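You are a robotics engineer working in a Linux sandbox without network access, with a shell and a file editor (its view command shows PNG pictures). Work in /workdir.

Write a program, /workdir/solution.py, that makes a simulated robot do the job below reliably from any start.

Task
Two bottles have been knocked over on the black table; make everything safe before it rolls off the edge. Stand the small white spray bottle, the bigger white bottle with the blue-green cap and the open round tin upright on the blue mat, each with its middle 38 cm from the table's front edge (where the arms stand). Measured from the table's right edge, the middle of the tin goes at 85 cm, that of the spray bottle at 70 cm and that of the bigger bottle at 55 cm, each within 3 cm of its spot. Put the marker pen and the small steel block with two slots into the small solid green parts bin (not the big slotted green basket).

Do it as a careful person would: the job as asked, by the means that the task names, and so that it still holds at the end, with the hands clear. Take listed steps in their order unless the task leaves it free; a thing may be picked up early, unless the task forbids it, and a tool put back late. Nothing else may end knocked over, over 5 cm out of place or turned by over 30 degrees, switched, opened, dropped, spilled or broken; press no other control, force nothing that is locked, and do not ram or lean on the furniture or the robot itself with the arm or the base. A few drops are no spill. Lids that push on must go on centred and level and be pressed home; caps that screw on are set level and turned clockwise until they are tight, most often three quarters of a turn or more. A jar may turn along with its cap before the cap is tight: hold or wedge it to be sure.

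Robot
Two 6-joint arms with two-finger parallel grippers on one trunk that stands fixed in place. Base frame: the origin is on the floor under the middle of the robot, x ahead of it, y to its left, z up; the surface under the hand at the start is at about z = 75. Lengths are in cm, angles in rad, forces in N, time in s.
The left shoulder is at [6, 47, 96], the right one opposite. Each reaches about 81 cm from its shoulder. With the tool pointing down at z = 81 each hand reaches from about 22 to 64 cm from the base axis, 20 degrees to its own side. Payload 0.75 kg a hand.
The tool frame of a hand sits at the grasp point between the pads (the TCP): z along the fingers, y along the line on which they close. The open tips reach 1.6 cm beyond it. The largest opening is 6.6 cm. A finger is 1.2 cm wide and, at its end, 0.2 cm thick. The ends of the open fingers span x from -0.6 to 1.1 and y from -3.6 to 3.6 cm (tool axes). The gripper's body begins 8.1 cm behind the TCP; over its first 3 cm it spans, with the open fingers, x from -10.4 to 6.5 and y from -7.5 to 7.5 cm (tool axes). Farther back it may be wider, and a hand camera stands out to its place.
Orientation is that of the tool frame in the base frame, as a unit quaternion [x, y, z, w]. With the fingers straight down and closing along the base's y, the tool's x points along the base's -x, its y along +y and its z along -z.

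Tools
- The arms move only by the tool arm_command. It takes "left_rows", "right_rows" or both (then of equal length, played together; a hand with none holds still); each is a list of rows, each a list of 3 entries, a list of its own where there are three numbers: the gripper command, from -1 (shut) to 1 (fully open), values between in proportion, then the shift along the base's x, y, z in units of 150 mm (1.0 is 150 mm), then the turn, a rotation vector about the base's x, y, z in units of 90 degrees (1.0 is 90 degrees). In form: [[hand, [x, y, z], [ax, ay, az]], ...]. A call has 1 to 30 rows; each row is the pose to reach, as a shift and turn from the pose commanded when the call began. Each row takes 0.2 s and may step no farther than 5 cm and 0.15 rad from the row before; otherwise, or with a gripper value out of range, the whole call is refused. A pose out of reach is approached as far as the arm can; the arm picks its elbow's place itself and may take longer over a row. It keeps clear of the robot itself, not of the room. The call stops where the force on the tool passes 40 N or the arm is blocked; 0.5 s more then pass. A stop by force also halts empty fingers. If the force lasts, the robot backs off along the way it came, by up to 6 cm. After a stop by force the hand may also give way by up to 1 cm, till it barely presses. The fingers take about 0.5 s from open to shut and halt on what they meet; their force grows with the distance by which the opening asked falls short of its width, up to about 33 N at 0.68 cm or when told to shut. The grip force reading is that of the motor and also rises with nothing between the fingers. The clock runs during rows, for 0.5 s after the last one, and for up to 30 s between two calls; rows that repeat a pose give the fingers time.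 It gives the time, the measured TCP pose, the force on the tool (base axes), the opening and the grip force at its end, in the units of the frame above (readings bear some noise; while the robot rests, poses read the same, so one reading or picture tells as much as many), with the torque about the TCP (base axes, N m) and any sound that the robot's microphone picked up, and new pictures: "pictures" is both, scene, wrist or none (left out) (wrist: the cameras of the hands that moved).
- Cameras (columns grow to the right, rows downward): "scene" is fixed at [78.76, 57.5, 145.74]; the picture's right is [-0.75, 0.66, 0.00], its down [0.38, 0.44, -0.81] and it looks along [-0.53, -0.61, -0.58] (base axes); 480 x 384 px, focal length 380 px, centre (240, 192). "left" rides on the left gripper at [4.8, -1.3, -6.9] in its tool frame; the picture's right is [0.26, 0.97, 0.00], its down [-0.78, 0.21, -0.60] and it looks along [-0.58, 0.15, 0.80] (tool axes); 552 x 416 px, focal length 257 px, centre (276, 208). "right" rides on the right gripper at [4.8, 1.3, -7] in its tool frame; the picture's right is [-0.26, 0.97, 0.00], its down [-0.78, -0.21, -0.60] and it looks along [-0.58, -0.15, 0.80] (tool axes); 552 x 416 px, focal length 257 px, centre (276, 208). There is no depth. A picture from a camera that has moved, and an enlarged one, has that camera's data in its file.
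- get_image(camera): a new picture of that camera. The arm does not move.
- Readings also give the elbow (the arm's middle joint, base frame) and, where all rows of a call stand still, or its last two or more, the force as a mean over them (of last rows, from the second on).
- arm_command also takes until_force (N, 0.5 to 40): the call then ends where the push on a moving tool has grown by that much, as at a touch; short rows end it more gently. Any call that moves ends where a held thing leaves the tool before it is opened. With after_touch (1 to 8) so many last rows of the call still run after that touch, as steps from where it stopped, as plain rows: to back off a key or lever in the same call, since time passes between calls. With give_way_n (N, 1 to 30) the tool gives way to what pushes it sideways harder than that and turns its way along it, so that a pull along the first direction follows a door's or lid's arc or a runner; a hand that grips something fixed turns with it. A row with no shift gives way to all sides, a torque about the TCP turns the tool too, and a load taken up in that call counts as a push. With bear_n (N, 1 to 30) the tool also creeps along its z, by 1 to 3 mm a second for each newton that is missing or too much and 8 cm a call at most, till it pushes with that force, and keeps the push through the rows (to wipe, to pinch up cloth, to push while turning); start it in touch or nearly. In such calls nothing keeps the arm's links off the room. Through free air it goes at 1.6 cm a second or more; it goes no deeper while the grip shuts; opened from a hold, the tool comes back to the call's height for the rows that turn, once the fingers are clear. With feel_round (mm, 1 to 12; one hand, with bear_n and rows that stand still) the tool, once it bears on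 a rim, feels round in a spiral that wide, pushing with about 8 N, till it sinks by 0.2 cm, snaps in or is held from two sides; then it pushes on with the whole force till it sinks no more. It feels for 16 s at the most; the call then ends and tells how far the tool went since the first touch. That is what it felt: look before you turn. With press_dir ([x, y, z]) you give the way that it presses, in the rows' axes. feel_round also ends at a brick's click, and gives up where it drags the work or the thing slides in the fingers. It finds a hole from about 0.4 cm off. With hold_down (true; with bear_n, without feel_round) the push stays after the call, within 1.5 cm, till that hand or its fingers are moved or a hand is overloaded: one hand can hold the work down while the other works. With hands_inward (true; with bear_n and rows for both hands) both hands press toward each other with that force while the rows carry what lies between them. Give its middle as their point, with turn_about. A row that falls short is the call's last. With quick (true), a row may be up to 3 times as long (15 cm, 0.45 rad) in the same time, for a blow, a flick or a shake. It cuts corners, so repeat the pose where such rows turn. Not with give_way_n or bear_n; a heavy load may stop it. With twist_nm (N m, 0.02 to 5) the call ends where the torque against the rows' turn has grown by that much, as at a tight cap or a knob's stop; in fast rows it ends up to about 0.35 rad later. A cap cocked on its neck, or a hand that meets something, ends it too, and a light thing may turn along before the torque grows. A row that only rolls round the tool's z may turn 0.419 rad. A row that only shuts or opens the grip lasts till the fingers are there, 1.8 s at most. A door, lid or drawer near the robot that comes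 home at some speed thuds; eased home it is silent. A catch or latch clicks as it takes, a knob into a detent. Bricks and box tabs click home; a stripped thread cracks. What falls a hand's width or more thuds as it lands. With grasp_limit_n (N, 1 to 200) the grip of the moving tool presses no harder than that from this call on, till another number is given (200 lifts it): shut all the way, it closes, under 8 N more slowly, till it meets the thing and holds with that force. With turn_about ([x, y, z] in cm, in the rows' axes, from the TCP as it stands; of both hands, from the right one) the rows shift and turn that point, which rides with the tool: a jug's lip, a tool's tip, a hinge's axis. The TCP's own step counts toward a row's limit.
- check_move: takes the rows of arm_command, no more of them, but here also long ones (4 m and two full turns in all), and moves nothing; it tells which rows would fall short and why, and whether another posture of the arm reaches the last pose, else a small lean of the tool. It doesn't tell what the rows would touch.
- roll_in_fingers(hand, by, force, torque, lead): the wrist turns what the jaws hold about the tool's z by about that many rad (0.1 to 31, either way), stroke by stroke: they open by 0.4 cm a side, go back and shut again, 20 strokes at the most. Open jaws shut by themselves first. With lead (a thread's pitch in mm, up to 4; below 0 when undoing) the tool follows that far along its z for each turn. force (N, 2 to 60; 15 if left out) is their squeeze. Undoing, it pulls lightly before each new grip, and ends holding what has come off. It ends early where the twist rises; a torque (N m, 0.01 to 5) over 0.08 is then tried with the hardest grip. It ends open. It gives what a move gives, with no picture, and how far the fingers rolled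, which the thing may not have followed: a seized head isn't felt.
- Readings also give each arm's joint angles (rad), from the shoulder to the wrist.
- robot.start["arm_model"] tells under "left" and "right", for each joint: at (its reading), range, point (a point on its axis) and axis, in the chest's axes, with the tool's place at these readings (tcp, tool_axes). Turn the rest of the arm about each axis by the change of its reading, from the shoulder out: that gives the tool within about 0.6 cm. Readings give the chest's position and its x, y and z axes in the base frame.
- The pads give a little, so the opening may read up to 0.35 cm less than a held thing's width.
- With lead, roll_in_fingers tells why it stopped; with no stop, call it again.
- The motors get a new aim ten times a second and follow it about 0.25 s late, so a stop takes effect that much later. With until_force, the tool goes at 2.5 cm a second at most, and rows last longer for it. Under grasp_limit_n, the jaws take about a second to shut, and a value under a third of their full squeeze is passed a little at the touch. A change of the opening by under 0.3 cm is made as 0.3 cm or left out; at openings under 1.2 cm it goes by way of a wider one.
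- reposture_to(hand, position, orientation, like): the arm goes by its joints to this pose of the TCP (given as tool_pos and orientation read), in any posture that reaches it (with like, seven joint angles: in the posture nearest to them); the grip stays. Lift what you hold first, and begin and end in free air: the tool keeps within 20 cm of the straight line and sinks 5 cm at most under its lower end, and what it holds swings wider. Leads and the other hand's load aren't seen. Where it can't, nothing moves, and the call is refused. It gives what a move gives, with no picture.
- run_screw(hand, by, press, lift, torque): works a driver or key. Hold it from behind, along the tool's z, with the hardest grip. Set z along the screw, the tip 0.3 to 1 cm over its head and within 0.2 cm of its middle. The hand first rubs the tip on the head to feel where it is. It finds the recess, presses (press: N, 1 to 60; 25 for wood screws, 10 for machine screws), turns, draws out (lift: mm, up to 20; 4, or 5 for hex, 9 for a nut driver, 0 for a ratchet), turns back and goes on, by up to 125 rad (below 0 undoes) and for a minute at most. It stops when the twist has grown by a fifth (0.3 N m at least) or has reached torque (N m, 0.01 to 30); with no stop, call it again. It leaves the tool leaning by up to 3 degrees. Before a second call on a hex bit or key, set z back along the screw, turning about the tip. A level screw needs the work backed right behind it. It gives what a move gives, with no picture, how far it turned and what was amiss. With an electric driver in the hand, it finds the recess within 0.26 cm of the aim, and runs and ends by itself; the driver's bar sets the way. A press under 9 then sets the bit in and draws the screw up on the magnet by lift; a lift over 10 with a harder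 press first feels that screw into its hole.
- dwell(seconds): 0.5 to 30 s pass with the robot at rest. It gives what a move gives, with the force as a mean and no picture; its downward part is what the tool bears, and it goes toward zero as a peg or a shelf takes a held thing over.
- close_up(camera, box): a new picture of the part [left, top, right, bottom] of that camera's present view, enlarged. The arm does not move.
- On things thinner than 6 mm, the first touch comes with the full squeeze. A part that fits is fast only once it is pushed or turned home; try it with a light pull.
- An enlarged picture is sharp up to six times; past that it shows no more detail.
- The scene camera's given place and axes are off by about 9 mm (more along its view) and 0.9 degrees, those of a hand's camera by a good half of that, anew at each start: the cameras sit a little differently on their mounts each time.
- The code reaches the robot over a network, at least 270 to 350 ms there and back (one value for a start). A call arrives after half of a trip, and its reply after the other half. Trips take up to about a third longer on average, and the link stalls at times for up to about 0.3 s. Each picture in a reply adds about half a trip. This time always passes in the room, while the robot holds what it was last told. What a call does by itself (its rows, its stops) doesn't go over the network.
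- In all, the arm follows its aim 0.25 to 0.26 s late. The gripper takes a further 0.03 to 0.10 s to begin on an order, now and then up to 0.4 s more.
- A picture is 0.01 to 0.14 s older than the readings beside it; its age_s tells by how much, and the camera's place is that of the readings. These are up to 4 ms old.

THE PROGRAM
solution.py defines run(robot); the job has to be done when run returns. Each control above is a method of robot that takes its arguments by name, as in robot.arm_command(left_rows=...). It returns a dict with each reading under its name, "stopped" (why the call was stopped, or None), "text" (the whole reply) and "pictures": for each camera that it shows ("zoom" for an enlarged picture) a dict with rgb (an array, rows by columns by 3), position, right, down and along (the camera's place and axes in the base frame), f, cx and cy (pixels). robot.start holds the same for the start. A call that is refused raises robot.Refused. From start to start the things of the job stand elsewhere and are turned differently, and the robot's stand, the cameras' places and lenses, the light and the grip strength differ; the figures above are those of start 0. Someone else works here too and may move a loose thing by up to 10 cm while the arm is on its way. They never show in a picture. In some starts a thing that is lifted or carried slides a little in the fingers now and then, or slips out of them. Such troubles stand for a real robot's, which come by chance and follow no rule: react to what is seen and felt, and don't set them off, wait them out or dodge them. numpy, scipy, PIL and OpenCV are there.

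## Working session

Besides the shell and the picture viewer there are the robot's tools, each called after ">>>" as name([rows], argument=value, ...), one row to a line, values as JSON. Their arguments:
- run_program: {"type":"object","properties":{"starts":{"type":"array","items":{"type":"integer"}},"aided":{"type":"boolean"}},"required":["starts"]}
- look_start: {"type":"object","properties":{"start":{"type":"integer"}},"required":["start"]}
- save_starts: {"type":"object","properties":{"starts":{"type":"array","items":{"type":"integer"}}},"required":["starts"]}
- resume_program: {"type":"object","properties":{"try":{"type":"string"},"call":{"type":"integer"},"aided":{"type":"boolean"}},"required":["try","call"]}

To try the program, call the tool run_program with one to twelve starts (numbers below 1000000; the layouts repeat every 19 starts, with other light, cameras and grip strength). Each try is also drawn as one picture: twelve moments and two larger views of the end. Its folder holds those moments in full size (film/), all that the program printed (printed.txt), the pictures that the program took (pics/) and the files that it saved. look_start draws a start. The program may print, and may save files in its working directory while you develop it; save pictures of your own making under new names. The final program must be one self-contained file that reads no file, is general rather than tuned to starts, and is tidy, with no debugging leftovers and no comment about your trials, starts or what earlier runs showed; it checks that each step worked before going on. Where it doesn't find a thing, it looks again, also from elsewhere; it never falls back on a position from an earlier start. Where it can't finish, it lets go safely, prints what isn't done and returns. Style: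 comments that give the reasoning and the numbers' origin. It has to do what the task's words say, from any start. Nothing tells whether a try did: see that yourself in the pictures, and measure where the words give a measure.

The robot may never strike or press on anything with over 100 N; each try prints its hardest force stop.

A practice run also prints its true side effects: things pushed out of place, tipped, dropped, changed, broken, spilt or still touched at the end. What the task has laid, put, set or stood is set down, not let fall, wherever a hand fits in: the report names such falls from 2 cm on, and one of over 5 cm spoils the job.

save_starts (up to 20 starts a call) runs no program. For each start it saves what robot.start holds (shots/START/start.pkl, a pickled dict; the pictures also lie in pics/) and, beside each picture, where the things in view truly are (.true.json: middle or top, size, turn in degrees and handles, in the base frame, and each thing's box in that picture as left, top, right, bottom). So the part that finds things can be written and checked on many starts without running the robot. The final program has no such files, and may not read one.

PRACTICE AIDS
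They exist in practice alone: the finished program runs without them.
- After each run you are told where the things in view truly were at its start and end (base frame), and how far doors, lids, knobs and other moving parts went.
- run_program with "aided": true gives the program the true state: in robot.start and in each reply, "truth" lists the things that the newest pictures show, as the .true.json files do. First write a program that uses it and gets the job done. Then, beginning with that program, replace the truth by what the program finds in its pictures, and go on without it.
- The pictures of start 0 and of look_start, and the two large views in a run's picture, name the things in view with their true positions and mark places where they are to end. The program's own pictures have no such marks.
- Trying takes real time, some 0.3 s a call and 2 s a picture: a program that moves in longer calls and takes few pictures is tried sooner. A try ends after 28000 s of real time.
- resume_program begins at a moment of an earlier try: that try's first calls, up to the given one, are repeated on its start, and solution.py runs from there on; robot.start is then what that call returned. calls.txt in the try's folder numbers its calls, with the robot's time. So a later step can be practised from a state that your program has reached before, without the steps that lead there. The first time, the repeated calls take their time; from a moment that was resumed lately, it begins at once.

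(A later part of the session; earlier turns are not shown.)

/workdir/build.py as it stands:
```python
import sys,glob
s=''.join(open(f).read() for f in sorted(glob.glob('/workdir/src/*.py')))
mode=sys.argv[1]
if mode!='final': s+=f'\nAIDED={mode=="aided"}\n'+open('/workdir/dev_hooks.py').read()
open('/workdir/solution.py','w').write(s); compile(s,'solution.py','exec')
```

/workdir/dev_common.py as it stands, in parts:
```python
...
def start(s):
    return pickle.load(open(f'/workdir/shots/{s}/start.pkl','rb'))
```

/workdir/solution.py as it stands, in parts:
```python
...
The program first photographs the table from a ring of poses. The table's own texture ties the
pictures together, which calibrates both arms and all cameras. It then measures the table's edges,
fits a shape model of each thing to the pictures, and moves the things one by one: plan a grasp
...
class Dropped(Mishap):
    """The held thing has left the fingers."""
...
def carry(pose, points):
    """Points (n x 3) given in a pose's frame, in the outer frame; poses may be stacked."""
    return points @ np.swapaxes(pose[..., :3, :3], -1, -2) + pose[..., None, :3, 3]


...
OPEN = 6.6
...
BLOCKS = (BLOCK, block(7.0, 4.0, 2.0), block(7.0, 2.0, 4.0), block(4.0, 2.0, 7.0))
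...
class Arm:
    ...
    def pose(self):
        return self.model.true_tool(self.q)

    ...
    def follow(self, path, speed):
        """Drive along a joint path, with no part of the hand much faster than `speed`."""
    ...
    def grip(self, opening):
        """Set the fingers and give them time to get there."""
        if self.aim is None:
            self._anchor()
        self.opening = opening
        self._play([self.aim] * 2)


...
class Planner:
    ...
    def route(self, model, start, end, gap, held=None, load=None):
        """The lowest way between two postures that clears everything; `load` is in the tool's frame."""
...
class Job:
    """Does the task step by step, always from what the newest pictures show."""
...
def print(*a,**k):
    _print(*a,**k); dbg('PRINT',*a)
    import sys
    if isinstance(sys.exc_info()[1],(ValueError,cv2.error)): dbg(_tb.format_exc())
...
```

>>> run_program(starts=[204,206], aided=false)

```text
start 204: the program ran to its end; ended at 372 s after 220 calls; force stops 0; side effects: none; picture: runs/024_start204/film.png
truly, at the start (base frame, cm): white spray bottle middle [42.0, 5.4, 80.4], turned -90.0 degrees; blue mat top [64.0, 5.0, 75.0], turned -90.0 degrees; refill bottle middle [44.0, -13.2, 82.9], turned -90.0 degrees; cream tin middle [38.0, 30.0, 78.3], turned -118.0 degrees; gauge block middle [44.5, -24.0, 76.0], turned 115.0 degrees; green spare bin middle [31.2, -43.9, 78.7], turned -64.0 degrees; marker pen middle [42.2, 14.4, 75.9], turned -165.0 degrees; refill cap middle [44.0, -13.2, 90.4], turned -90.0 degrees; spray button middle [42.0, 5.4, 87.8], slid to -0.0 (shut 0.0, open 0.5); spray head middle [42.0, 5.4, 81.3], turned -90.0 degrees
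truly, at the end (base frame, cm): white spray bottle middle [61.4, 8.5, 80.4], turned -23.0 degrees; blue mat top [64.0, 5.0, 75.0], turned -90.0 degrees; refill bottle middle [61.2, -6.2, 82.9], turned -119.0 degrees; cream tin middle [61.2, 23.7, 78.3], turned -116.0 degrees; gauge block middle [31.0, -42.4, 77.7], turned 116.0 degrees; green spare bin middle [31.2, -43.9, 78.7], turned -64.0 degrees; marker pen middle [31.3, -43.9, 76.3], turned 23.0 degrees; parts scale tare button middle [51.4, -57.3, 76.9], slid to -0.0 (shut 0.0, open 0.2)
truly, parts that move: spray button slides from 0 (shut) to 5 (open) mm: -0 at the start, -0 to -0 on the way, -0 at the end; parts scale tare button slides from 0 (shut) to 2 (open) mm: -0 at the start, -0 to -0 on the way, -0 at the end; counter key slides from 0 (shut) to 6 (open) mm: -0 at the start, -0 to -0 on the way, -0 at the end; reset knob turns from 0 (shut) to 360 (open) degrees: -0 at the start, -0 to -0 on the way, -0 at the end
All five things are in their places.

start 206: the program ran to its end; ended at 331 s after 202 calls; force stops 0; side effects: none; picture: runs/024_start206/film.png
truly, at the start (base frame, cm): white spray bottle middle [37.2, 9.1, 77.1], turned -52.0 degrees; blue mat top [54.0, 5.0, 75.0], turned -90.0 degrees; refill bottle middle [34.0, -13.2, 82.9], turned -90.0 degrees; cream tin middle [28.1, 26.9, 78.3], turned -109.0 degrees; gauge block middle [41.4, -11.3, 76.0], turned -147.0 degrees; green spare bin middle [26.9, -36.0, 78.7], turned -9.0 degrees; marker pen middle [29.7, -0.5, 75.8], turned 135.0 degrees; refill cap middle [34.0, -13.2, 90.4], turned -90.0 degrees; spray head middle [38.0, 9.7, 77.1], turned -52.0 degrees; spray button middle [43.1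, 13.7, 77.1], slid to -0.0 (shut 0.0, open 0.5); counter key middle [42.9, -34.0, 80.8], slid to -0.0 (shut 0.0, open 0.6); tally counter middle [42.5, -34.0, 77.3], turned -90.0 degrees
truly, at the end (base frame, cm): white spray bottle middle [51.7, 9.1, 80.4], turned -90.0 degrees; blue mat top [54.0, 5.0, 75.0], turned -90.0 degrees; refill bottle middle [51.7, -6.1, 82.9], turned -92.0 degrees; cream tin middle [51.7, 23.8, 78.3], turned -101.0 degrees; gauge block middle [25.7, -35.3, 77.6], turned 172.0 degrees; green spare bin middle [26.9, -35.9, 78.7], turned -9.0 degrees; marker pen middle [27.1, -36.5, 76.2], turned 80.0 degrees; parts scale tare button middle [41.4, -57.3, 76.9], slid to -0.0 (shut 0.0, open 0.2); parts scale middle [50.0, -51.8, 75.9], turned -90.0 degrees; counter key middle [42.9, -34.0, 80.8], slid to -0.0 (shut 0.0, open 0.6); tally counter middle [42.5, -34.0, 77.3], turned -90.0 degrees
truly, parts that move: spray button slides from 0 (shut) to 5 (open) mm: -0 at the start, -0 to -0 on the way, -0 at the end; counter key slides from 0 (shut) to 6 (open) mm: -0 at the start, -0 to -0 on the way, -0 at the end; parts scale tare button slides from 0 (shut) to 2 (open) mm: -0 at the start, -0 to -0 on the way, -0 at the end; reset knob turns from 0 (shut) to 360 (open) degrees: -0 at the start, -0 to -0 on the way, -0 at the end
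All five things are in their places.
```

```bash
cd /workdir && cat > dev_drop.py <<'EOF'

# ======================================================================= practice only: one thing is let go in mid-carry
_WHO=WHO; _DROP={}
_travel=Job.travel
def _t(self,arm,posture):
    if 'rng' not in _DROP:
        _DROP['rng']=rng=np.random.default_rng(int(self.rig.robot.start['pictures']['scene']['rgb'].sum())); _DROP['who']=_WHO[rng.integers(len(_WHO))]
    if self.held and self.held.shape is _DROP['who']:
        _DROP['who']=None; rng=_DROP['rng']
        load=carry(np.linalg.inv(self.grasp),self.held.shape.points)
        path=self.planner.route(arm.model,arm.q,posture,max(arm.gap,arm.opening),self.held,load)
        k=int(len(path)*rng.uniform(.25,.9)); follow=arm.follow; play=arm._play
        def cut(aims):
            arm._play=play
            if len(aims)>2: play(aims[:-2])
            arm.opening=min(self.held.shape.width+1.2,OPEN); play(aims[-2:])
        arm._play=cut; arm.follow(path[:k+1],12.); print('PRACTICE DROP',self.held.shape.name,arm.pose[:3,3].round())
        arm.grip(0.); arm.aim,arm.goal=None,arm.q
        raise Dropped('practice')
    _travel(self,arm,posture)
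Job.travel=_t
EOF
python build.py dev && sed 's/_WHO=WHO/_WHO=(TIN,TIN,REFILL,REFILL,SPRAY,PEN,BLOCK)/' dev_drop.py >> solution.py && python -c "import ast;ast.parse(open('solution.py').read())"
```

```text
(no output)
```

>>> run_program(starts=[300,301,302,303,304,305,306,307], aided=false)

```text
start 300: the program ran to its end; ended at 388 s after 216 calls; force stops 0; side effects: none; picture: runs/025_start300/film.png
truly, at the start (base frame, cm): white spray bottle middle [42.0, 0.4, 80.4], turned -90.0 degrees; blue mat top [64.0, 0.0, 75.0], turned -90.0 degrees; refill bottle middle [44.0, -18.2, 82.9], turned -90.0 degrees; cream tin middle [36.7, 10.9, 78.3], turned 96.0 degrees; gauge block middle [31.1, -20.7, 76.0], turned -143.0 degrees; green spare bin middle [35.7, -42.1, 78.7], turned 80.0 degrees; marker pen middle [41.0, -9.0, 75.9], turned -120.0 degrees; refill cap middle [44.0, -18.2, 90.4], turned -90.0 degrees; spray button middle [42.0, 0.4, 87.8], slid to -0.0 (shut 0.0, open 0.5); spray head middle [42.0, 0.4, 81.3], turned -90.0 degrees; counter key middle [52.9, -39.0, 80.8], slid to -0.0 (shut 0.0, open 0.6)
truly, at the end (base frame, cm): white spray bottle middle [61.7, 4.3, 80.4], turned -45.0 degrees; refill bottle middle [60.9, -11.0, 82.9], turned -150.0 degrees; cream tin middle [61.5, 19.0, 78.3], turned 101.0 degrees; gauge block middle [36.7, -43.7, 77.8], turned -100.0 degrees; green spare bin middle [35.7, -42.1, 78.7], turned 80.0 degrees; marker pen middle [36.1, -42.4, 76.4], turned 171.0 degrees; parts scale tare button middle [51.4, -62.3, 76.9], slid to -0.0 (shut 0.0, open 0.2); counter key middle [52.9, -39.0, 80.8], slid to -0.0 (shut 0.0, open 0.6)
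truly, parts that move: spray button slides from 0 (shut) to 5 (open) mm: -0 at the start, -0 to -0 on the way, -0 at the end; counter key slides from 0 (shut) to 6 (open) mm: -0 at the start, -0 to -0 on the way, -0 at the end; reset knob turns from 0 (shut) to 360 (open) degrees: -0 at the start, -0 to -0 on the way, -0 at the end; parts scale tare button slides from 0 (shut) to 2 (open) mm: -0 at the start, -0 to -0 on the way, -0 at the end
PRACTICE DROP spray bottle [45. -0. 88.]
Trouble: practice.
All five things are in their places.

start 301: the program ran to its end; ended at 358 s after 219 calls; force stops 0; side effects: none; picture: runs/025_start301/film.png
truly, at the start (base frame, cm): white spray bottle middle [37.2, 9.1, 77.1], turned -52.0 degrees; blue mat top [54.0, 5.0, 75.0], turned -90.0 degrees; refill bottle middle [34.0, -13.2, 82.9], turned -90.0 degrees; cream tin middle [28.1, 26.9, 78.3], turned -109.0 degrees; gauge block middle [41.4, -11.3, 76.0], turned -147.0 degrees; green spare bin middle [26.9, -36.0, 78.7], turned -9.0 degrees; marker pen middle [29.7, -0.4, 75.8], turned 134.0 degrees; refill cap middle [34.0, -13.2, 90.4], turned -90.0 degrees; spray head middle [38.0, 9.7, 77.1], turned -52.0 degrees; spray button middle [43.1, 13.7, 77.1], slid to -0.0 (shut 0.0, open 0.5); counter key middle [42.9, -34.0, 80.8], slid to -0.0 (shut 0.0, open 0.6); tally counter middle [42.5, -34.0, 77.3], turned -90.0 degrees; reset knob middle [42.7, -36.9, 78.0], turned to -0.0 degrees (shut 0.0, open 360.0)
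truly, at the end (base frame, cm): white spray bottle middle [51.9, 8.4, 80.4], turned -129.0 degrees; refill bottle middle [51.8, -6.1, 82.9], turned -90.0 degrees; cream tin middle [51.5, 23.6, 78.3], turned -101.0 degrees; gauge block middle [25.6, -35.1, 77.7], turned 171.0 degrees; green spare bin middle [26.9, -36.0, 78.7], turned -9.0 degrees; marker pen middle [26.9, -36.4, 76.2], turned 81.0 degrees; parts scale tare button middle [41.4, -57.3, 76.9], slid to -0.0 (shut 0.0, open 0.2); parts scale middle [50.0, -51.8, 75.9], turned -90.0 degrees; counter key middle [42.9, -34.0, 80.8], slid to -0.0 (shut 0.0, open 0.6); reset knob middle [42.7, -36.9, 78.0], turned to -0.0 degrees (shut 0.0, open 360.0); tally counter middle [42.5, -34.0, 77.3], turned -90.0 degrees
truly, parts that move: spray button slides from 0 (shut) to 5 (open) mm: -0 at the start, -0 to -0 on the way, -0 at the end; counter key slides from 0 (shut) to 6 (open) mm: -0 at the start, -0 to -0 on the way, -0 at the end; reset knob turns from 0 (shut) to 360 (open) degrees: -0 at the start, -0 to -0 on the way, -0 at the end; parts scale tare button slides from 0 (shut) to 2 (open) mm: -0 at the start, -0 to -0 on the way, -0 at the end
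PRACTICE DROP spray bottle [46. 12. 85.]
Trouble: practice.
All five things are in their places.

start 302: the program ran to its end; ended at 422 s after 246 calls; force stops 0; side effects: none; picture: runs/025_start302/film.png
truly, at the start (base frame, cm): white spray bottle middle [37.0, 5.4, 80.4], turned -90.0 degrees; blue mat top [59.0, 5.0, 75.0], turned -90.0 degrees; refill bottle middle [39.0, -13.2, 82.9], turned -90.0 degrees; cream tin middle [29.4, 37.2, 78.3], turned -46.0 degrees; gauge block middle [34.1, -5.4, 76.0], turned -9.0 degrees; green spare bin middle [32.4, -33.3, 78.7], turned 37.0 degrees; marker pen middle [36.7, 16.7, 75.9], turned -71.0 degrees; refill cap middle [39.0, -13.2, 90.4], turned -90.0 degrees; spray button middle [37.0, 5.4, 87.8], slid to -0.0 (shut 0.0, open 0.5); spray head middle [37.0, 5.4, 81.3], turned -90.0 degrees
truly, at the end (base frame, cm): white spray bottle middle [56.1, 8.7, 80.4], turned -60.0 degrees; blue mat top [59.0, 5.0, 75.0], turned -90.0 degrees; refill bottle middle [56.2, -6.1, 82.9], turned -123.0 degrees; cream tin middle [56.1, 23.8, 78.3], turned -46.0 degrees; gauge block middle [31.1, -33.8, 77.6], turned 37.0 degrees; green spare bin middle [32.4, -33.3, 78.7], turned 37.0 degrees; marker pen middle [32.9, -33.6, 76.3], turned -52.0 degrees; parts scale tare button middle [46.4, -57.3, 76.9], slid to -0.0 (shut 0.0, open 0.2); parts scale middle [55.0, -51.8, 75.9], turned -90.0 degrees
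truly, parts that move: spray button slides from 0 (shut) to 5 (open) mm: -0 at the start, -0 to -0 on the way, -0 at the end; parts scale tare button slides from 0 (shut) to 2 (open) mm: -0 at the start, -0 to -0 on the way, -0 at the end; counter key slides from 0 (shut) to 6 (open) mm: -0 at the start, -0 to -0 on the way, -0 at the end; reset knob turns from 0 (shut) to 360 (open) degrees: -0 at the start, -0 to -0 on the way, -0 at the end
PRACTICE DROP bigger bottle [54. -6. 90.]
Trouble: practice.
All five things are in their places.

start 303: the program ran to its end; ended at 431 s after 259 calls; force stops 0; side effects: none; picture: runs/025_start303/film.png
truly, at the start (base frame, cm): white spray bottle middle [30.6, 9.2, 77.2], turned 171.0 degrees; blue mat top [54.0, 0.0, 75.0], turned -90.0 degrees; refill bottle middle [34.0, -18.2, 82.9], turned -90.0 degrees; cream tin middle [24.7, 10.0, 78.3], turned 110.0 degrees; gauge block middle [31.6, -7.0, 76.0], turned 65.0 degrees; green spare bin middle [28.3, -26.3, 78.7], turned 72.0 degrees; marker pen middle [32.0, -1.0, 75.8], turned 0.0 degrees; refill cap middle [34.0, -18.2, 90.4], turned -90.0 degrees; spray head middle [30.7, 10.2, 77.2], turned 171.0 degrees; spray button middle [31.7, 16.5, 77.2], slid to -0.0 (shut 0.0, open 0.5); counter key middle [42.9, -39.0, 80.8], slid to -0.0 (shut 0.0, open 0.6)
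truly, at the end (base frame, cm): white spray bottle middle [51.7, 3.5, 80.4], turned 75.0 degrees; blue mat top [54.0, 0.0, 75.0], turned -90.0 degrees; refill bottle middle [51.3, -11.4, 82.9], turned -104.0 degrees; cream tin middle [51.3, 18.6, 78.3], turned 133.0 degrees; gauge block middle [29.9, -25.7, 78.6], turned -108.0 degrees; green spare bin middle [28.4, -26.2, 78.7], turned 72.0 degrees; marker pen middle [28.4, -27.2, 76.2], turned -19.0 degrees; parts scale tare button middle [41.4, -62.3, 76.9], slid to -0.0 (shut 0.0, open 0.2); counter key middle [42.9, -39.0, 80.8], slid to -0.0 (shut 0.0, open 0.6); reset knob middle [42.7, -41.9, 78.0], turned to -0.0 degrees (shut 0.0, open 360.0); parts scale middle [50.0, -56.8, 75.9], turned -90.0 degrees; tally counter middle [42.5, -39.0, 77.3], turned -90.0 degrees
truly, parts that move: spray button slides from 0 (shut) to 5 (open) mm: -0 at the start, -0 to -0 on the way, -0 at the end; counter key slides from 0 (shut) to 6 (open) mm: -0 at the start, -0 to -0 on the way, -0 at the end; parts scale tare button slides from 0 (shut) to 2 (open) mm: -0 at the start, -0 to -0 on the way, -0 at the end; reset knob turns from 0 (shut) to 360 (open) degrees: -0 at the start, -0 to -0 on the way, -0 at the end
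The tin is not where it was.
PRACTICE DROP steel block [ 30. -20.  87.]
Trouble: practice.
Trouble: the right arm stopped: stopped in row 3 (right hand): the held thing left the tool; the commanded pose is now the measured one.
All five things are in their places.

start 304: the program ran to its end; ended at 384 s after 221 calls; force stops 0; side effects: none; picture: runs/025_start304/film.png
truly, at the start (base frame, cm): white spray bottle middle [45.6, -1.7, 77.1], turned -103.0 degrees; blue mat top [59.0, 0.0, 75.0], turned -90.0 degrees; refill bottle middle [39.0, -18.2, 82.9], turned -90.0 degrees; cream tin middle [33.2, 27.0, 78.3], turned 172.0 degrees; gauge block middle [24.7, -11.9, 76.0], turned 51.0 degrees; green spare bin middle [29.6, -30.5, 78.7], turned 61.0 degrees; marker pen middle [28.1, -1.6, 76.0], turned 92.0 degrees; refill cap middle [39.0, -18.2, 90.4], turned -90.0 degrees; spray head middle [46.5, -1.9, 77.1], turned -103.0 degrees
truly, at the end (base frame, cm): white spray bottle middle [56.4, 3.7, 80.4], turned -76.0 degrees; blue mat top [59.0, 0.0, 75.0], turned -90.0 degrees; refill bottle middle [55.5, -12.4, 82.9], turned -137.0 degrees; cream tin middle [56.3, 18.5, 78.3], turned -175.0 degrees; gauge block middle [30.1, -30.7, 78.1], turned 61.0 degrees; green spare bin middle [29.5, -30.6, 78.8], turned 61.0 degrees; marker pen middle [30.0, -30.8, 76.4], turned 150.0 degrees; parts scale tare button middle [46.4, -62.3, 76.9], slid to -0.0 (shut 0.0, open 0.2); counter key middle [47.9, -39.0, 80.8], slid to -0.0 (shut 0.0, open 0.6); reset knob middle [47.7, -41.9, 78.0], turned to -0.0 degrees (shut 0.0, open 360.0); parts scale middle [55.0, -56.8, 75.9], turned -90.0 degrees; tally counter middle [47.5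, -39.0, 77.3], turned -90.0 degrees
truly, parts that move: parts scale tare button slides from 0 (shut) to 2 (open) mm: -0 at the start, -0 to -0 on the way, -0 at the end; counter key slides from 0 (shut) to 6 (open) mm: -0 at the start, -0 to -0 on the way, -0 at the end; reset knob turns from 0 (shut) to 360 (open) degrees: -0 at the start, -0 to -0 on the way, -0 at the end; spray button slides from 0 (shut) to 5 (open) mm: -0 at the start, -0 to -0 on the way, -0 at the end
PRACTICE DROP bigger bottle [ 55. -11.  90.]
Trouble: practice.
All five things are in their places.

start 305: the program ran to its end; ended at 417 s after 251 calls; force stops 0; side effects: none; picture: runs/025_start305/film.png
truly, at the start (base frame, cm): white spray bottle middle [36.9, 10.3, 80.4], turned -91.0 degrees; blue mat top [59.0, 10.0, 75.0], turned -90.0 degrees; refill bottle middle [39.0, -8.2, 82.9], turned -90.0 degrees; cream tin middle [34.7, 29.8, 78.3], turned -25.0 degrees; gauge block middle [35.3, 3.0, 76.0], turned 117.0 degrees; green spare bin middle [26.2, -37.1, 78.7], turned 90.0 degrees; marker pen middle [41.2, 19.5, 75.8], turned -153.0 degrees; spray button middle [36.9, 10.3, 87.8], slid to -0.0 (shut 0.0, open 0.5); spray head middle [36.9, 10.3, 81.3], turned -91.0 degrees; parts scale tare button middle [46.4, -52.3, 76.9], slid to -0.0 (shut 0.0, open 0.2); refill cap middle [39.0, -8.2, 90.4], turned -90.0 degrees; counter key middle [47.9, -29.0, 80.8], slid to -0.0 (shut 0.0, open 0.6); reset knob middle [47.7, -31.9, 78.0], turned to -0.0 degrees (shut 0.0, open 360.0); parts scale middle [55.0, -46.8, 75.9], turned -90.0 degrees; tally counter middle [47.5, -29.0, 77.3], turned -90.0 degrees
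truly, at the end (base frame, cm): white spray bottle middle [56.2, 13.9, 80.4], turned -61.0 degrees; blue mat top [59.0, 10.0, 75.0], turned -90.0 degrees; refill bottle middle [56.3, -1.0, 82.9], turned -78.0 degrees; cream tin middle [56.2, 28.6, 78.3], turned -18.0 degrees; gauge block middle [27.5, -38.4, 77.4], turned 87.0 degrees; green spare bin middle [26.2, -37.2, 78.7], turned 90.0 degrees; marker pen middle [26.8, -36.0, 76.2], turned 1.0 degrees; parts scale tare button middle [46.4, -52.3, 76.9], slid to -0.0 (shut 0.0, open 0.2)
truly, parts that move: spray button slides from 0 (shut) to 5 (open) mm: -0 at the start, -0 to -0 on the way, -0 at the end; parts scale tare button slides from 0 (shut) to 2 (open) mm: -0 at the start, -0 to -0 on the way, -0 at the end; counter key slides from 0 (shut) to 6 (open) mm: -0 at the start, -0 to -0 on the way, -0 at the end; reset knob turns from 0 (shut) to 360 (open) degrees: -0 at the start, -0 to -0 on the way, -0 at the end
PRACTICE DROP bigger bottle [50. -4. 87.]
Trouble: practice.
All five things are in their places.

start 306: the program ran to its end; ended at 421 s after 249 calls; force stops 0; side effects: none; picture: runs/025_start306/film.png
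truly, at the start (base frame, cm): white spray bottle middle [32.0, 5.4, 80.4], turned -90.0 degrees; blue mat top [54.0, 5.0, 75.0], turned -90.0 degrees; refill bottle middle [34.0, -13.2, 82.9], turned -90.0 degrees; cream tin middle [26.9, 24.9, 78.3], turned 40.0 degrees; gauge block middle [37.3, -2.2, 76.0], turned -138.0 degrees; green spare bin middle [28.0, -38.1, 78.7], turned 0.0 degrees; marker pen middle [32.5, 9.8, 75.9], turned -17.0 degrees; refill cap middle [34.0, -13.2, 90.4], turned -90.0 degrees; spray button middle [32.0, 5.4, 87.8], slid to -0.0 (shut 0.0, open 0.5); spray head middle [32.0, 5.4, 81.3], turned -90.0 degrees; counter key middle [42.9, -34.0, 80.8], slid to -0.0 (shut 0.0, open 0.6)
truly, at the end (base frame, cm): white spray bottle middle [50.7, 8.7, 80.4], turned -48.0 degrees; blue mat top [54.0, 5.0, 75.0], turned -90.0 degrees; refill bottle middle [51.2, -6.3, 82.9], turned -90.0 degrees; cream tin middle [51.2, 23.7, 78.3], turned 50.0 degrees; gauge block middle [26.2, -37.6, 77.6], turned 180.0 degrees; green spare bin middle [27.5, -38.1, 78.7], turned 0.0 degrees; marker pen middle [27.8, -38.8, 76.4], turned -90.0 degrees; parts scale tare button middle [41.4, -57.3, 76.9], slid to -0.0 (shut 0.0, open 0.2); parts scale middle [50.0, -51.8, 75.9], turned -90.0 degrees; counter key middle [42.9, -34.0, 80.8], slid to -0.0 (shut 0.0, open 0.6)
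truly, parts that move: spray button slides from 0 (shut) to 5 (open) mm: -0 at the start, -0 to -0 on the way, -0 at the end; counter key slides from 0 (shut) to 6 (open) mm: -0 at the start, -0 to -0 on the way, -0 at the end; parts scale tare button slides from 0 (shut) to 2 (open) mm: -0 at the start, -0 to -0 on the way, -0 at the end; reset knob turns from 0 (shut) to 360 (open) degrees: -0 at the start, -0 to -0 on the way, -0 at the end
PRACTICE DROP spray bottle [40.  6. 87.]
Trouble: practice.
All five things are in their places.

start 307: the program ran to its end; ended at 413 s after 240 calls; force stops 0; side effects: none; picture: runs/025_start307/film.png
truly, at the start (base frame, cm): white spray bottle middle [38.5, 10.6, 77.2], turned -57.0 degrees; blue mat top [54.0, 5.0, 75.0], turned -90.0 degrees; refill bottle middle [34.0, -13.2, 82.9], turned -90.0 degrees; cream tin middle [28.3, 23.5, 78.3], turned 117.0 degrees; gauge block middle [39.8, -19.7, 76.0], turned -91.0 degrees; green spare bin middle [27.0, -40.2, 78.7], turned -151.0 degrees; marker pen middle [33.8, 2.4, 75.9], turned 124.0 degrees; refill cap middle [34.0, -13.2, 90.4], turned -90.0 degrees; spray head middle [39.3, 11.1, 77.2], turned -57.0 degrees; counter key middle [42.9, -34.0, 80.8], slid to -0.0 (shut 0.0, open 0.6); spray button middle [44.7, 14.6, 77.2], slid to -0.0 (shut 0.0, open 0.5); tally counter middle [42.5, -34.0, 77.3], turned -90.0 degrees; reset knob middle [42.7, -36.9, 78.0], turned to -0.0 degrees (shut 0.0, open 360.0)
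truly, at the end (base frame, cm): white spray bottle middle [51.5, 8.4, 80.4], turned -118.0 degrees; blue mat top [54.0, 5.0, 75.0], turned -90.0 degrees; refill bottle middle [51.4, -6.0, 82.9], turned -58.0 degrees; cream tin middle [51.3, 23.7, 78.3], turned 126.0 degrees; gauge block middle [25.9, -41.1, 77.7], turned -150.0 degrees; green spare bin middle [27.0, -40.2, 78.7], turned -151.0 degrees; marker pen middle [26.8, -39.5, 76.4], turned 120.0 degrees; parts scale tare button middle [41.4, -57.3, 76.9], slid to -0.0 (shut 0.0, open 0.2); parts scale middle [50.0, -51.8, 75.9], turned -90.0 degrees; reset knob middle [42.7, -36.9, 78.0], turned to -0.0 degrees (shut 0.0, open 360.0); counter key middle [42.9, -34.0, 80.8], slid to -0.0 (shut 0.0, open 0.6)
truly, parts that move: counter key slides from 0 (shut) to 6 (open) mm: -0 at the start, -0 to -0 on the way, -0 at the end; spray button slides from 0 (shut) to 5 (open) mm: -0 at the start, -0 to -0 on the way, -0 at the end; reset knob turns from 0 (shut) to 360 (open) degrees: -0 at the start, -0 to -0 on the way, -0 at the end; parts scale tare button slides from 0 (shut) to 2 (open) mm: -0 at the start, -0 to -0 on the way, -0 at the end
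PRACTICE DROP bigger bottle [ 38. -12.  90.]
Trouble: practice.
The steel block is not where it was.
All five things are in their places.
```

```bash
cd /workdir && for r in runs/025*; do echo "== $r"; grep -A400 "PRACTICE" $r/dbg.txt | grep "NOTE\|MOVE\|PRINT Tr" | grep -v practice | head -$([ $r = runs/025_start303 ] && echo 8 || echo 2) | cut -c1-130; done; python build.py dev && sed 's/_WHO=WHO/_WHO=(TIN,TIN,TIN,PEN,PEN,BLOCK,BLOCK)/' dev_drop.py >> solution.py
```

```text
== runs/025_start300
 154.4 NOTE spray bottle 13.8 [45.99 -1.42 81.9 ] upright placed False [60.82  3.25]
 154.4 MOVE spray bottle [45.99 -1.42 81.9 ] upright left cost 0.5 t60 open 6.6 stop None
== runs/025_start301
 143.5 NOTE spray bottle 13.8 [47.66 14.93 77.22] lying placed False [51.25  8.5 ]
 143.5 MOVE spray bottle [47.66 14.93 77.22] lying left cost 1.5 t80 open 6.6 stop None
== runs/025_start302
 197.3 NOTE bigger bottle 16.2 [54.16 -5.74 83.1 ] upright placed False [56.14 -6.26]
 197.3 MOVE bigger bottle [54.16 -5.74 83.1 ] upright right cost 0.1 t70 open 6.6 stop None
== runs/025_start303
 349.9 NOTE steel block 4.0 [ 34.27 -17.23  77.  ] upright placed False None
 349.9 MOVE steel block [ 34.27 -17.23  77.  ] upright right cost 0.6 t0 open 4.2 stop None
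 366.5 PRINT Trouble: the right arm stopped: stopped in row 3 (right hand): the held thing left the tool; the commanded pose is no
 378.6 NOTE steel block 4.0 [ 34.12 -17.54  77.  ] upright placed False None
 378.6 MOVE steel block [ 34.12 -17.54  77.  ] upright right cost 0.9 t10 open 4.2 stop None
 422.1 NOTE steel block 4.0 [ 29.68 -25.65  79.09] upright placed True None
== runs/025_start304
 248.7 NOTE bigger bottle 16.2 [ 55.   -12.25  83.1 ] upright placed True [ 55.76 -11.19]
 248.7 MOVE tin [32.69 27.02 78.3 ] upright left cost 0.6 t0 open 2.5 stop None
== runs/025_start305
 196.5 NOTE bigger bottle 16.2 [45.75 -4.24 83.1 ] upright placed False [56.25 -0.98]
 196.5 MOVE bigger bottle [45.75 -4.24 83.1 ] upright left cost 0.3 t60 open 6.6 stop None
== runs/025_start306
 149.9 NOTE spray bottle 13.8 [37.96  4.71 81.9 ] upright placed False [51.11  8.8 ]
 149.9 MOVE spray bottle [37.96  4.71 81.9 ] upright left cost 0.3 t50 open 6.6 stop None
== runs/025_start307
 198.9 NOTE bigger bottle 16.2 [ 35.01 -14.39  83.1 ] upright placed False [50.89 -5.92]
 198.9 MOVE bigger bottle [ 35.01 -14.39  83.1 ] upright left cost 0.4 t50 open 6.6 stop None
```

>>> run_program(starts=[308,309,310,311,312,313,314,315], aided=false)

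```text
start 308: the program ran to its end; ended at 390 s after 234 calls; force stops 0; side effects: none; picture: runs/026_start308/film.png
truly, at the start (base frame, cm): white spray bottle middle [37.0, 5.4, 80.4], turned -90.0 degrees; blue mat top [59.0, 5.0, 75.0], turned -90.0 degrees; refill bottle middle [39.0, -13.2, 82.9], turned -90.0 degrees; cream tin middle [31.5, 30.3, 78.3], turned 58.0 degrees; gauge block middle [37.3, -3.3, 76.0], turned -91.0 degrees; green spare bin middle [31.8, -36.2, 78.7], turned 107.0 degrees; marker pen middle [39.1, 12.5, 75.9], turned -177.0 degrees; refill cap middle [39.0, -13.2, 90.4], turned -90.0 degrees; spray button middle [37.0, 5.4, 87.8], slid to -0.0 (shut 0.0, open 0.5); spray head middle [37.0, 5.4, 81.3], turned -90.0 degrees; counter key middle [47.9, -34.0, 80.8], slid to -0.0 (shut 0.0, open 0.6)
truly, at the end (base frame, cm): white spray bottle middle [56.9, 8.1, 80.4], turned -61.0 degrees; blue mat top [59.0, 5.0, 75.0], turned -90.0 degrees; refill bottle middle [56.5, -6.9, 82.9], turned -149.0 degrees; cream tin middle [56.2, 23.3, 78.3], turned 67.0 degrees; gauge block middle [37.0, -29.5, 83.5], turned -78.0 degrees; green spare bin middle [31.7, -36.3, 78.7], turned 107.0 degrees; marker pen middle [31.9, -36.6, 76.3], turned -165.0 degrees; parts scale tare button middle [46.4, -57.3, 76.9], slid to -0.0 (shut 0.0, open 0.2); parts scale middle [55.0, -51.8, 75.9], turned -90.0 degrees; counter key middle [47.9, -34.0, 80.8], slid to -0.0 (shut 0.0, open 0.6)
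truly, parts that move: spray button slides from 0 (shut) to 5 (open) mm: -0 at the start, -0 to -0 on the way, -0 at the end; counter key slides from 0 (shut) to 6 (open) mm: -0 at the start, -0 to -0 on the way, -0 at the end; parts scale tare button slides from 0 (shut) to 2 (open) mm: -0 at the start, -0 to -0 on the way, -0 at the end; reset knob turns from 0 (shut) to 360 (open) degrees: -0 at the start, -0 to -0 on the way, -0 at the end
The marker pen is not where it was.
PRACTICE DROP steel block [ 35. -34.  87.]
Trouble: practice.
All five things are in their places.

start 309: the program ran to its end; ended at 518 s after 295 calls; force stops 0; side effects: none; picture: runs/026_start309/film.png
truly, at the start (base frame, cm): white spray bottle middle [36.9, 5.4, 80.4], turned -91.0 degrees; blue mat top [59.0, 5.0, 75.0], turned -90.0 degrees; refill bottle middle [39.0, -13.2, 82.9], turned -90.0 degrees; cream tin middle [30.6, 34.3, 78.3], turned -124.0 degrees; gauge block middle [46.5, -14.9, 76.0], turned 119.0 degrees; green spare bin middle [30.1, -45.0, 78.7], turned -146.0 degrees; marker pen middle [43.3, -1.7, 75.8], turned 10.0 degrees; refill cap middle [39.0, -13.2, 90.4], turned -90.0 degrees; spray button middle [36.9, 5.4, 87.8], slid to -0.0 (shut 0.0, open 0.5); spray head middle [36.9, 5.4, 81.3], turned -91.0 degrees; counter key middle [47.9, -34.0, 80.8], slid to -0.0 (shut 0.0, open 0.6)
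truly, at the end (base frame, cm): white spray bottle middle [56.5, 8.8, 80.4], turned -63.0 degrees; blue mat top [59.0, 5.0, 75.0], turned -90.0 degrees; refill bottle middle [56.2, -6.4, 82.9], turned -150.0 degrees; cream tin middle [56.0, 23.4, 78.3], turned -113.0 degrees; gauge block middle [43.9, -30.7, 76.4], turned 83.0 degrees; green spare bin middle [29.9, -45.2, 78.8], turned -146.0 degrees; marker pen middle [29.4, -44.9, 76.2], turned -55.0 degrees; parts scale tare button middle [46.4, -57.3, 76.9], slid to -0.0 (shut 0.0, open 0.2); parts scale middle [55.0, -51.8, 75.9], turned -90.0 degrees; reset knob middle [48.4, -37.5, 78.0], turned to -0.0 degrees (shut 0.0, open 360.0); counter key middle [48.7, -34.6, 80.8], slid to -0.0 (shut 0.0, open 0.6)
truly, parts that move: spray button slides from 0 (shut) to 5 (open) mm: -0 at the start, -0 to -0 on the way, -0 at the end; counter key slides from 0 (shut) to 6 (open) mm: -0 at the start, -0 to -0 on the way, -0 at the end; parts scale tare button slides from 0 (shut) to 2 (open) mm: -0 at the start, -0 to -0 on the way, -0 at the end; reset knob turns from 0 (shut) to 360 (open) degrees: -0 at the start, -0 to -0 on the way, -0 at the end
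The tin is not where it was.
PRACTICE DROP steel block [ 34. -42.  88.]
Trouble: practice.
Not done: the steel block was not found.

start 310: the program ran to its end; ended at 403 s after 239 calls; force stops 0; side effects: refill was dropped, not set down; picture: runs/026_start310/film.png
truly, at the start (base frame, cm): white spray bottle middle [37.0, 5.4, 80.4], turned -90.0 degrees; blue mat top [59.0, 5.0, 75.0], turned -90.0 degrees; refill bottle middle [46.6, -23.9, 77.9], turned 45.0 degrees; cream tin middle [32.7, 14.8, 78.3], turned 151.0 degrees; gauge block middle [35.6, -9.4, 76.0], turned 133.0 degrees; green spare bin middle [27.2, -44.9, 78.7], turned 137.0 degrees; marker pen middle [36.4, 1.4, 75.9], turned -12.0 degrees; spray button middle [37.0, 5.4, 87.8], slid to -0.0 (shut 0.0, open 0.5); spray head middle [37.0, 5.4, 81.3], turned -90.0 degrees; counter key middle [47.9, -34.0, 80.8], slid to -0.0 (shut 0.0, open 0.6); reset knob middle [47.7, -36.9, 78.0], turned to -0.0 degrees (shut 0.0, open 360.0); parts scale tare button middle [46.4, -57.3, 76.9], slid to -0.0 (shut 0.0, open 0.2); tally counter middle [47.5, -34.0, 77.3], turned -90.0 degrees; parts scale middle [55.0, -51.8, 75.9], turned -90.0 degrees; refill cap middle [51.9, -29.2, 77.9], turned 45.0 degrees
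truly, at the end (base frame, cm): white spray bottle middle [56.3, 8.7, 80.4], turned -43.0 degrees; blue mat top [59.0, 5.0, 75.0], turned -90.0 degrees; refill bottle middle [64.8, 2.1, 77.9], turned -80.0 degrees; cream tin middle [56.2, 23.6, 78.3], turned 151.0 degrees; gauge block middle [26.8, -42.8, 77.5], turned 137.0 degrees; green spare bin middle [26.9, -44.7, 78.7], turned 138.0 degrees; marker pen middle [27.5, -45.0, 76.3], turned -132.0 degrees; parts scale tare button middle [46.4, -57.3, 76.9], slid to -0.0 (shut 0.0, open 0.2); parts scale middle [55.0, -51.8, 75.9], turned -90.0 degrees; counter key middle [47.9, -34.0, 80.8], slid to -0.0 (shut 0.0, open 0.6)
truly, parts that move: spray button slides from 0 (shut) to 5 (open) mm: -0 at the start, -0 to -0 on the way, -0 at the end; counter key slides from 0 (shut) to 6 (open) mm: -0 at the start, -0 to -0 on the way, -0 at the end; reset knob turns from 0 (shut) to 360 (open) degrees: -0 at the start, -0 to -0 on the way, -0 at the end; parts scale tare button slides from 0 (shut) to 2 (open) mm: -0 at the start, -0 to -0 on the way, -0 at the end
Trouble: the fingers are 5.0 cm apart, which does not fit the bigger bottle.
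The tin is not where it was.
PRACTICE DROP tin [47. 18. 84.]
Trouble: practice.
Not done: the bigger bottle is not in its place.

start 311: the program ran to its end; ended at 441 s after 268 calls; force stops 0; side effects: none; picture: runs/026_start311/film.png
truly, at the start (base frame, cm): white spray bottle middle [42.0, 5.4, 80.4], turned -90.0 degrees; blue mat top [64.0, 5.0, 75.0], turned -90.0 degrees; refill bottle middle [44.0, -13.2, 82.9], turned -90.0 degrees; cream tin middle [39.3, 14.1, 78.3], turned 89.0 degrees; gauge block middle [31.7, -8.7, 76.0], turned -84.0 degrees; green spare bin middle [32.9, -41.1, 78.7], turned 165.0 degrees; marker pen middle [40.7, 1.9, 75.9], turned -15.0 degrees; refill cap middle [44.0, -13.2, 90.4], turned -90.0 degrees; spray button middle [42.0, 5.4, 87.8], slid to -0.0 (shut 0.0, open 0.5); spray head middle [42.0, 5.4, 81.3], turned -90.0 degrees
truly, at the end (base frame, cm): white spray bottle middle [61.6, 9.0, 80.4], turned -120.0 degrees; blue mat top [64.0, 5.0, 75.0], turned -90.0 degrees; refill bottle middle [61.1, -5.9, 82.9], turned -107.0 degrees; cream tin middle [61.6, 24.0, 78.3], turned 64.0 degrees; gauge block middle [31.9, -39.6, 77.8], turned 165.0 degrees; green spare bin middle [32.9, -41.1, 78.7], turned 165.0 degrees; marker pen middle [32.8, -40.6, 76.4], turned -105.0 degrees; parts scale tare button middle [51.4, -57.3, 76.9], slid to -0.0 (shut 0.0, open 0.2)
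truly, parts that move: spray button slides from 0 (shut) to 5 (open) mm: -0 at the start, -0 to -0 on the way, -0 at the end; parts scale tare button slides from 0 (shut) to 2 (open) mm: -0 at the start, -0 to -0 on the way, -0 at the end; counter key slides from 0 (shut) to 6 (open) mm: -0 at the start, -0 to -0 on the way, -0 at the end; reset knob turns from 0 (shut) to 360 (open) degrees: -0 at the start, -0 to -0 on the way, -0 at the end
PRACTICE DROP tin [53. 19. 84.]
Trouble: practice.
The marker pen is not where it was.
All five things are in their places.

start 312: the program ran to its end; ended at 553 s after 328 calls; force stops 0; side effects: tin tipped; tin was dropped, not set down; picture: runs/026_start312/film.png
truly, at the start (base frame, cm): white spray bottle middle [37.0, 10.4, 80.4], turned -90.0 degrees; blue mat top [59.0, 10.0, 75.0], turned -90.0 degrees; refill bottle middle [39.0, -8.2, 82.9], turned -90.0 degrees; cream tin middle [30.6, 41.8, 78.3], turned 169.0 degrees; gauge block middle [31.7, -7.0, 76.0], turned -74.0 degrees; green spare bin middle [29.8, -40.6, 78.7], turned -168.0 degrees; marker pen middle [37.9, 17.5, 75.9], turned -13.0 degrees; refill cap middle [39.0, -8.2, 90.4], turned -90.0 degrees; spray button middle [37.0, 10.4, 87.8], slid to -0.0 (shut 0.0, open 0.5); spray head middle [37.0, 10.4, 81.3], turned -90.0 degrees; counter key middle [47.9, -29.0, 80.8], slid to -0.0 (shut 0.0, open 0.6)
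truly, at the end (base frame, cm): white spray bottle middle [56.3, 13.5, 80.4], turned -64.0 degrees; blue mat top [59.0, 10.0, 75.0], turned -90.0 degrees; refill bottle middle [56.3, -1.2, 82.9], turned -91.0 degrees; cream tin middle [75.6, 25.4, 78.3], turned 1.0 degrees; gauge block middle [31.0, -39.3, 77.7], turned -167.0 degrees; green spare bin middle [29.9, -40.6, 78.7], turned -168.0 degrees; marker pen middle [29.7, -40.4, 76.3], turned -77.0 degrees; parts scale tare button middle [46.4, -52.3, 76.9], slid to -0.0 (shut 0.0, open 0.2)
truly, parts that move: spray button slides from 0 (shut) to 5 (open) mm: -0 at the start, -0 to -0 on the way, -0 at the end; counter key slides from 0 (shut) to 6 (open) mm: -0 at the start, -0 to -0 on the way, -0 at the end; parts scale tare button slides from 0 (shut) to 2 (open) mm: -0 at the start, -0 to -0 on the way, -0 at the end; reset knob turns from 0 (shut) to 360 (open) degrees: -0 at the start, -0 to -0 on the way, -0 at the end
PRACTICE DROP tin [46. 33. 96.]
Trouble: practice.
Trouble: the left hand is 2.2 cm off its way.
Trouble: the left hand is 2.4 cm off its way.
Trouble: the left hand is 2.2 cm off its way.
Trouble: the left hand is 1.8 cm off its way.
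Trouble: the left hand is 1.8 cm off its way.
Not done: the tin is not in its place.

start 313: the program ran to its end; ended at 493 s after 296 calls; force stops 0; side effects: none; picture: runs/026_start313/film.png
truly, at the start (base frame, cm): white spray bottle middle [46.1, 5.0, 77.1], turned -90.0 degrees; blue mat top [59.0, 5.0, 75.0], turned -90.0 degrees; refill bottle middle [39.0, -13.2, 82.9], turned -90.0 degrees; cream tin middle [29.9, 25.3, 78.3], turned 167.0 degrees; gauge block middle [32.7, -7.4, 76.0], turned 32.0 degrees; green spare bin middle [29.9, -26.3, 78.7], turned 57.0 degrees; marker pen middle [38.9, 7.6, 75.9], turned -78.0 degrees; refill cap middle [39.0, -13.2, 90.4], turned -90.0 degrees; spray head middle [47.1, 5.0, 77.1], turned -90.0 degrees; spray button middle [53.5, 5.0, 77.1], slid to -0.0 (shut 0.0, open 0.5)
truly, at the end (base frame, cm): white spray bottle middle [56.4, 9.2, 80.4], turned -60.0 degrees; blue mat top [59.0, 5.0, 75.0], turned -90.0 degrees; refill bottle middle [56.7, -5.7, 82.9], turned -150.0 degrees; cream tin middle [56.2, 24.0, 78.3], turned -168.0 degrees; gauge block middle [31.9, -25.8, 77.8], turned 57.0 degrees; green spare bin middle [30.0, -26.2, 78.7], turned 57.0 degrees; marker pen middle [30.8, -26.3, 76.3], turned -33.0 degrees; parts scale tare button middle [46.4, -57.3, 76.9], slid to -0.0 (shut 0.0, open 0.2); parts scale middle [55.0, -51.8, 75.9], turned -90.0 degrees; reset knob middle [47.7, -36.9, 78.0], turned to -0.0 degrees (shut 0.0, open 360.0); counter key middle [47.9, -34.0, 80.8], slid to -0.0 (shut 0.0, open 0.6)
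truly, parts that move: spray button slides from 0 (shut) to 5 (open) mm: -0 at the start, -0 to -0 on the way, -0 at the end; parts scale tare button slides from 0 (shut) to 2 (open) mm: -0 at the start, -0 to -0 on the way, -0 at the end; counter key slides from 0 (shut) to 6 (open) mm: -0 at the start, -0 to -0 on the way, -0 at the end; reset knob turns from 0 (shut) to 360 (open) degrees: -0 at the start, -0 to -0 on the way, -0 at the end
The tin is not where it was.
PRACTICE DROP steel block [ 31. -22.  87.]
Trouble: practice.
All five things are in their places.

start 314: the program ran to its end; ended at 411 s after 244 calls; force stops 0; side effects: none; picture: runs/026_start314/film.png
truly, at the start (base frame, cm): white spray bottle middle [46.7, 9.7, 77.2], turned 96.0 degrees; blue mat top [64.0, 5.0, 75.0], turned -90.0 degrees; refill bottle middle [44.0, -13.2, 82.9], turned -90.0 degrees; cream tin middle [38.4, 30.6, 78.3], turned 151.0 degrees; gauge block middle [37.0, -3.4, 76.0], turned -174.0 degrees; green spare bin middle [30.7, -45.6, 78.7], turned -133.0 degrees; marker pen middle [39.6, 7.5, 75.8], turned -99.0 degrees; refill cap middle [44.0, -13.2, 90.4], turned -90.0 degrees; spray head middle [47.6, 9.8, 77.2], turned 96.0 degrees; spray button middle [54.1, 10.4, 77.2], slid to -0.0 (shut 0.0, open 0.5)
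truly, at the end (base frame, cm): white spray bottle middle [61.5, 8.6, 80.4], turned 150.0 degrees; blue mat top [64.0, 5.0, 75.0], turned -90.0 degrees; refill bottle middle [61.4, -6.3, 82.9], turned -121.0 degrees; cream tin middle [61.4, 24.6, 78.3], turned 173.0 degrees; gauge block middle [32.0, -45.0, 77.7], turned 49.0 degrees; green spare bin middle [30.7, -45.6, 78.7], turned -133.0 degrees; marker pen middle [30.8, -45.8, 76.2], turned -43.0 degrees; parts scale tare button middle [51.4, -57.3, 76.9], slid to -0.0 (shut 0.0, open 0.2)
truly, parts that move: spray button slides from 0 (shut) to 5 (open) mm: -0 at the start, -0 to -0 on the way, -0 at the end; parts scale tare button slides from 0 (shut) to 2 (open) mm: -0 at the start, -0 to -0 on the way, -0 at the end; counter key slides from 0 (shut) to 6 (open) mm: -0 at the start, -0 to -0 on the way, -0 at the end; reset knob turns from 0 (shut) to 360 (open) degrees: -0 at the start, -0 to -0 on the way, -0 at the end
PRACTICE DROP steel block [ 39. -38.  87.]
Trouble: practice.
All five things are in their places.

start 315: the program ran to its end; ended at 391 s after 229 calls; force stops 0; side effects: none; picture: runs/026_start315/film.png
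truly, at the start (base frame, cm): white spray bottle middle [37.0, 5.4, 80.4], turned -90.0 degrees; blue mat top [59.0, 5.0, 75.0], turned -90.0 degrees; refill bottle middle [39.0, -13.2, 82.9], turned -90.0 degrees; cream tin middle [30.3, 32.1, 78.3], turned 45.0 degrees; gauge block middle [26.8, -9.2, 76.0], turned -14.0 degrees; green spare bin middle [31.4, -31.9, 78.7], turned -139.0 degrees; marker pen middle [37.3, 15.7, 75.9], turned -111.0 degrees; refill cap middle [39.0, -13.2, 90.4], turned -90.0 degrees; spray button middle [37.0, 5.4, 87.8], slid to -0.0 (shut 0.0, open 0.5); spray head middle [37.0, 5.4, 81.3], turned -90.0 degrees; counter key middle [47.9, -34.0, 80.8], slid to -0.0 (shut 0.0, open 0.6)
truly, at the end (base frame, cm): white spray bottle middle [56.5, 8.6, 80.4], turned -60.0 degrees; blue mat top [59.0, 5.0, 75.0], turned -90.0 degrees; refill bottle middle [56.2, -6.2, 82.9], turned -150.0 degrees; cream tin middle [56.3, 23.2, 78.3], turned 39.0 degrees; gauge block middle [46.9, -3.3, 76.0], turned -129.0 degrees; green spare bin middle [28.9, -34.1, 78.8], turned -121.0 degrees; marker pen middle [29.2, -33.7, 76.2], turned -45.0 degrees; parts scale tare button middle [46.4, -57.3, 76.9], slid to -0.0 (shut 0.0, open 0.2); parts scale middle [55.0, -51.8, 75.9], turned -90.0 degrees; counter key middle [47.9, -34.0, 80.8], slid to -0.0 (shut 0.0, open 0.6); reset knob middle [47.7, -36.9, 78.0], turned to -0.0 degrees (shut 0.0, open 360.0)
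truly, parts that move: spray button slides from 0 (shut) to 5 (open) mm: -0 at the start, -0 to -0 on the way, -0 at the end; counter key slides from 0 (shut) to 6 (open) mm: -0 at the start, -0 to -0 on the way, -0 at the end; parts scale tare button slides from 0 (shut) to 2 (open) mm: -0 at the start, -0 to -0 on the way, -0 at the end; reset knob turns from 0 (shut) to 360 (open) degrees: -0 at the start, -0 to -0 on the way, -0 at the end
PRACTICE DROP steel block [ 32. -27.  89.]
Trouble: practice.
The parts bin is not where it was.
Not done: the steel block is not in its place.
```

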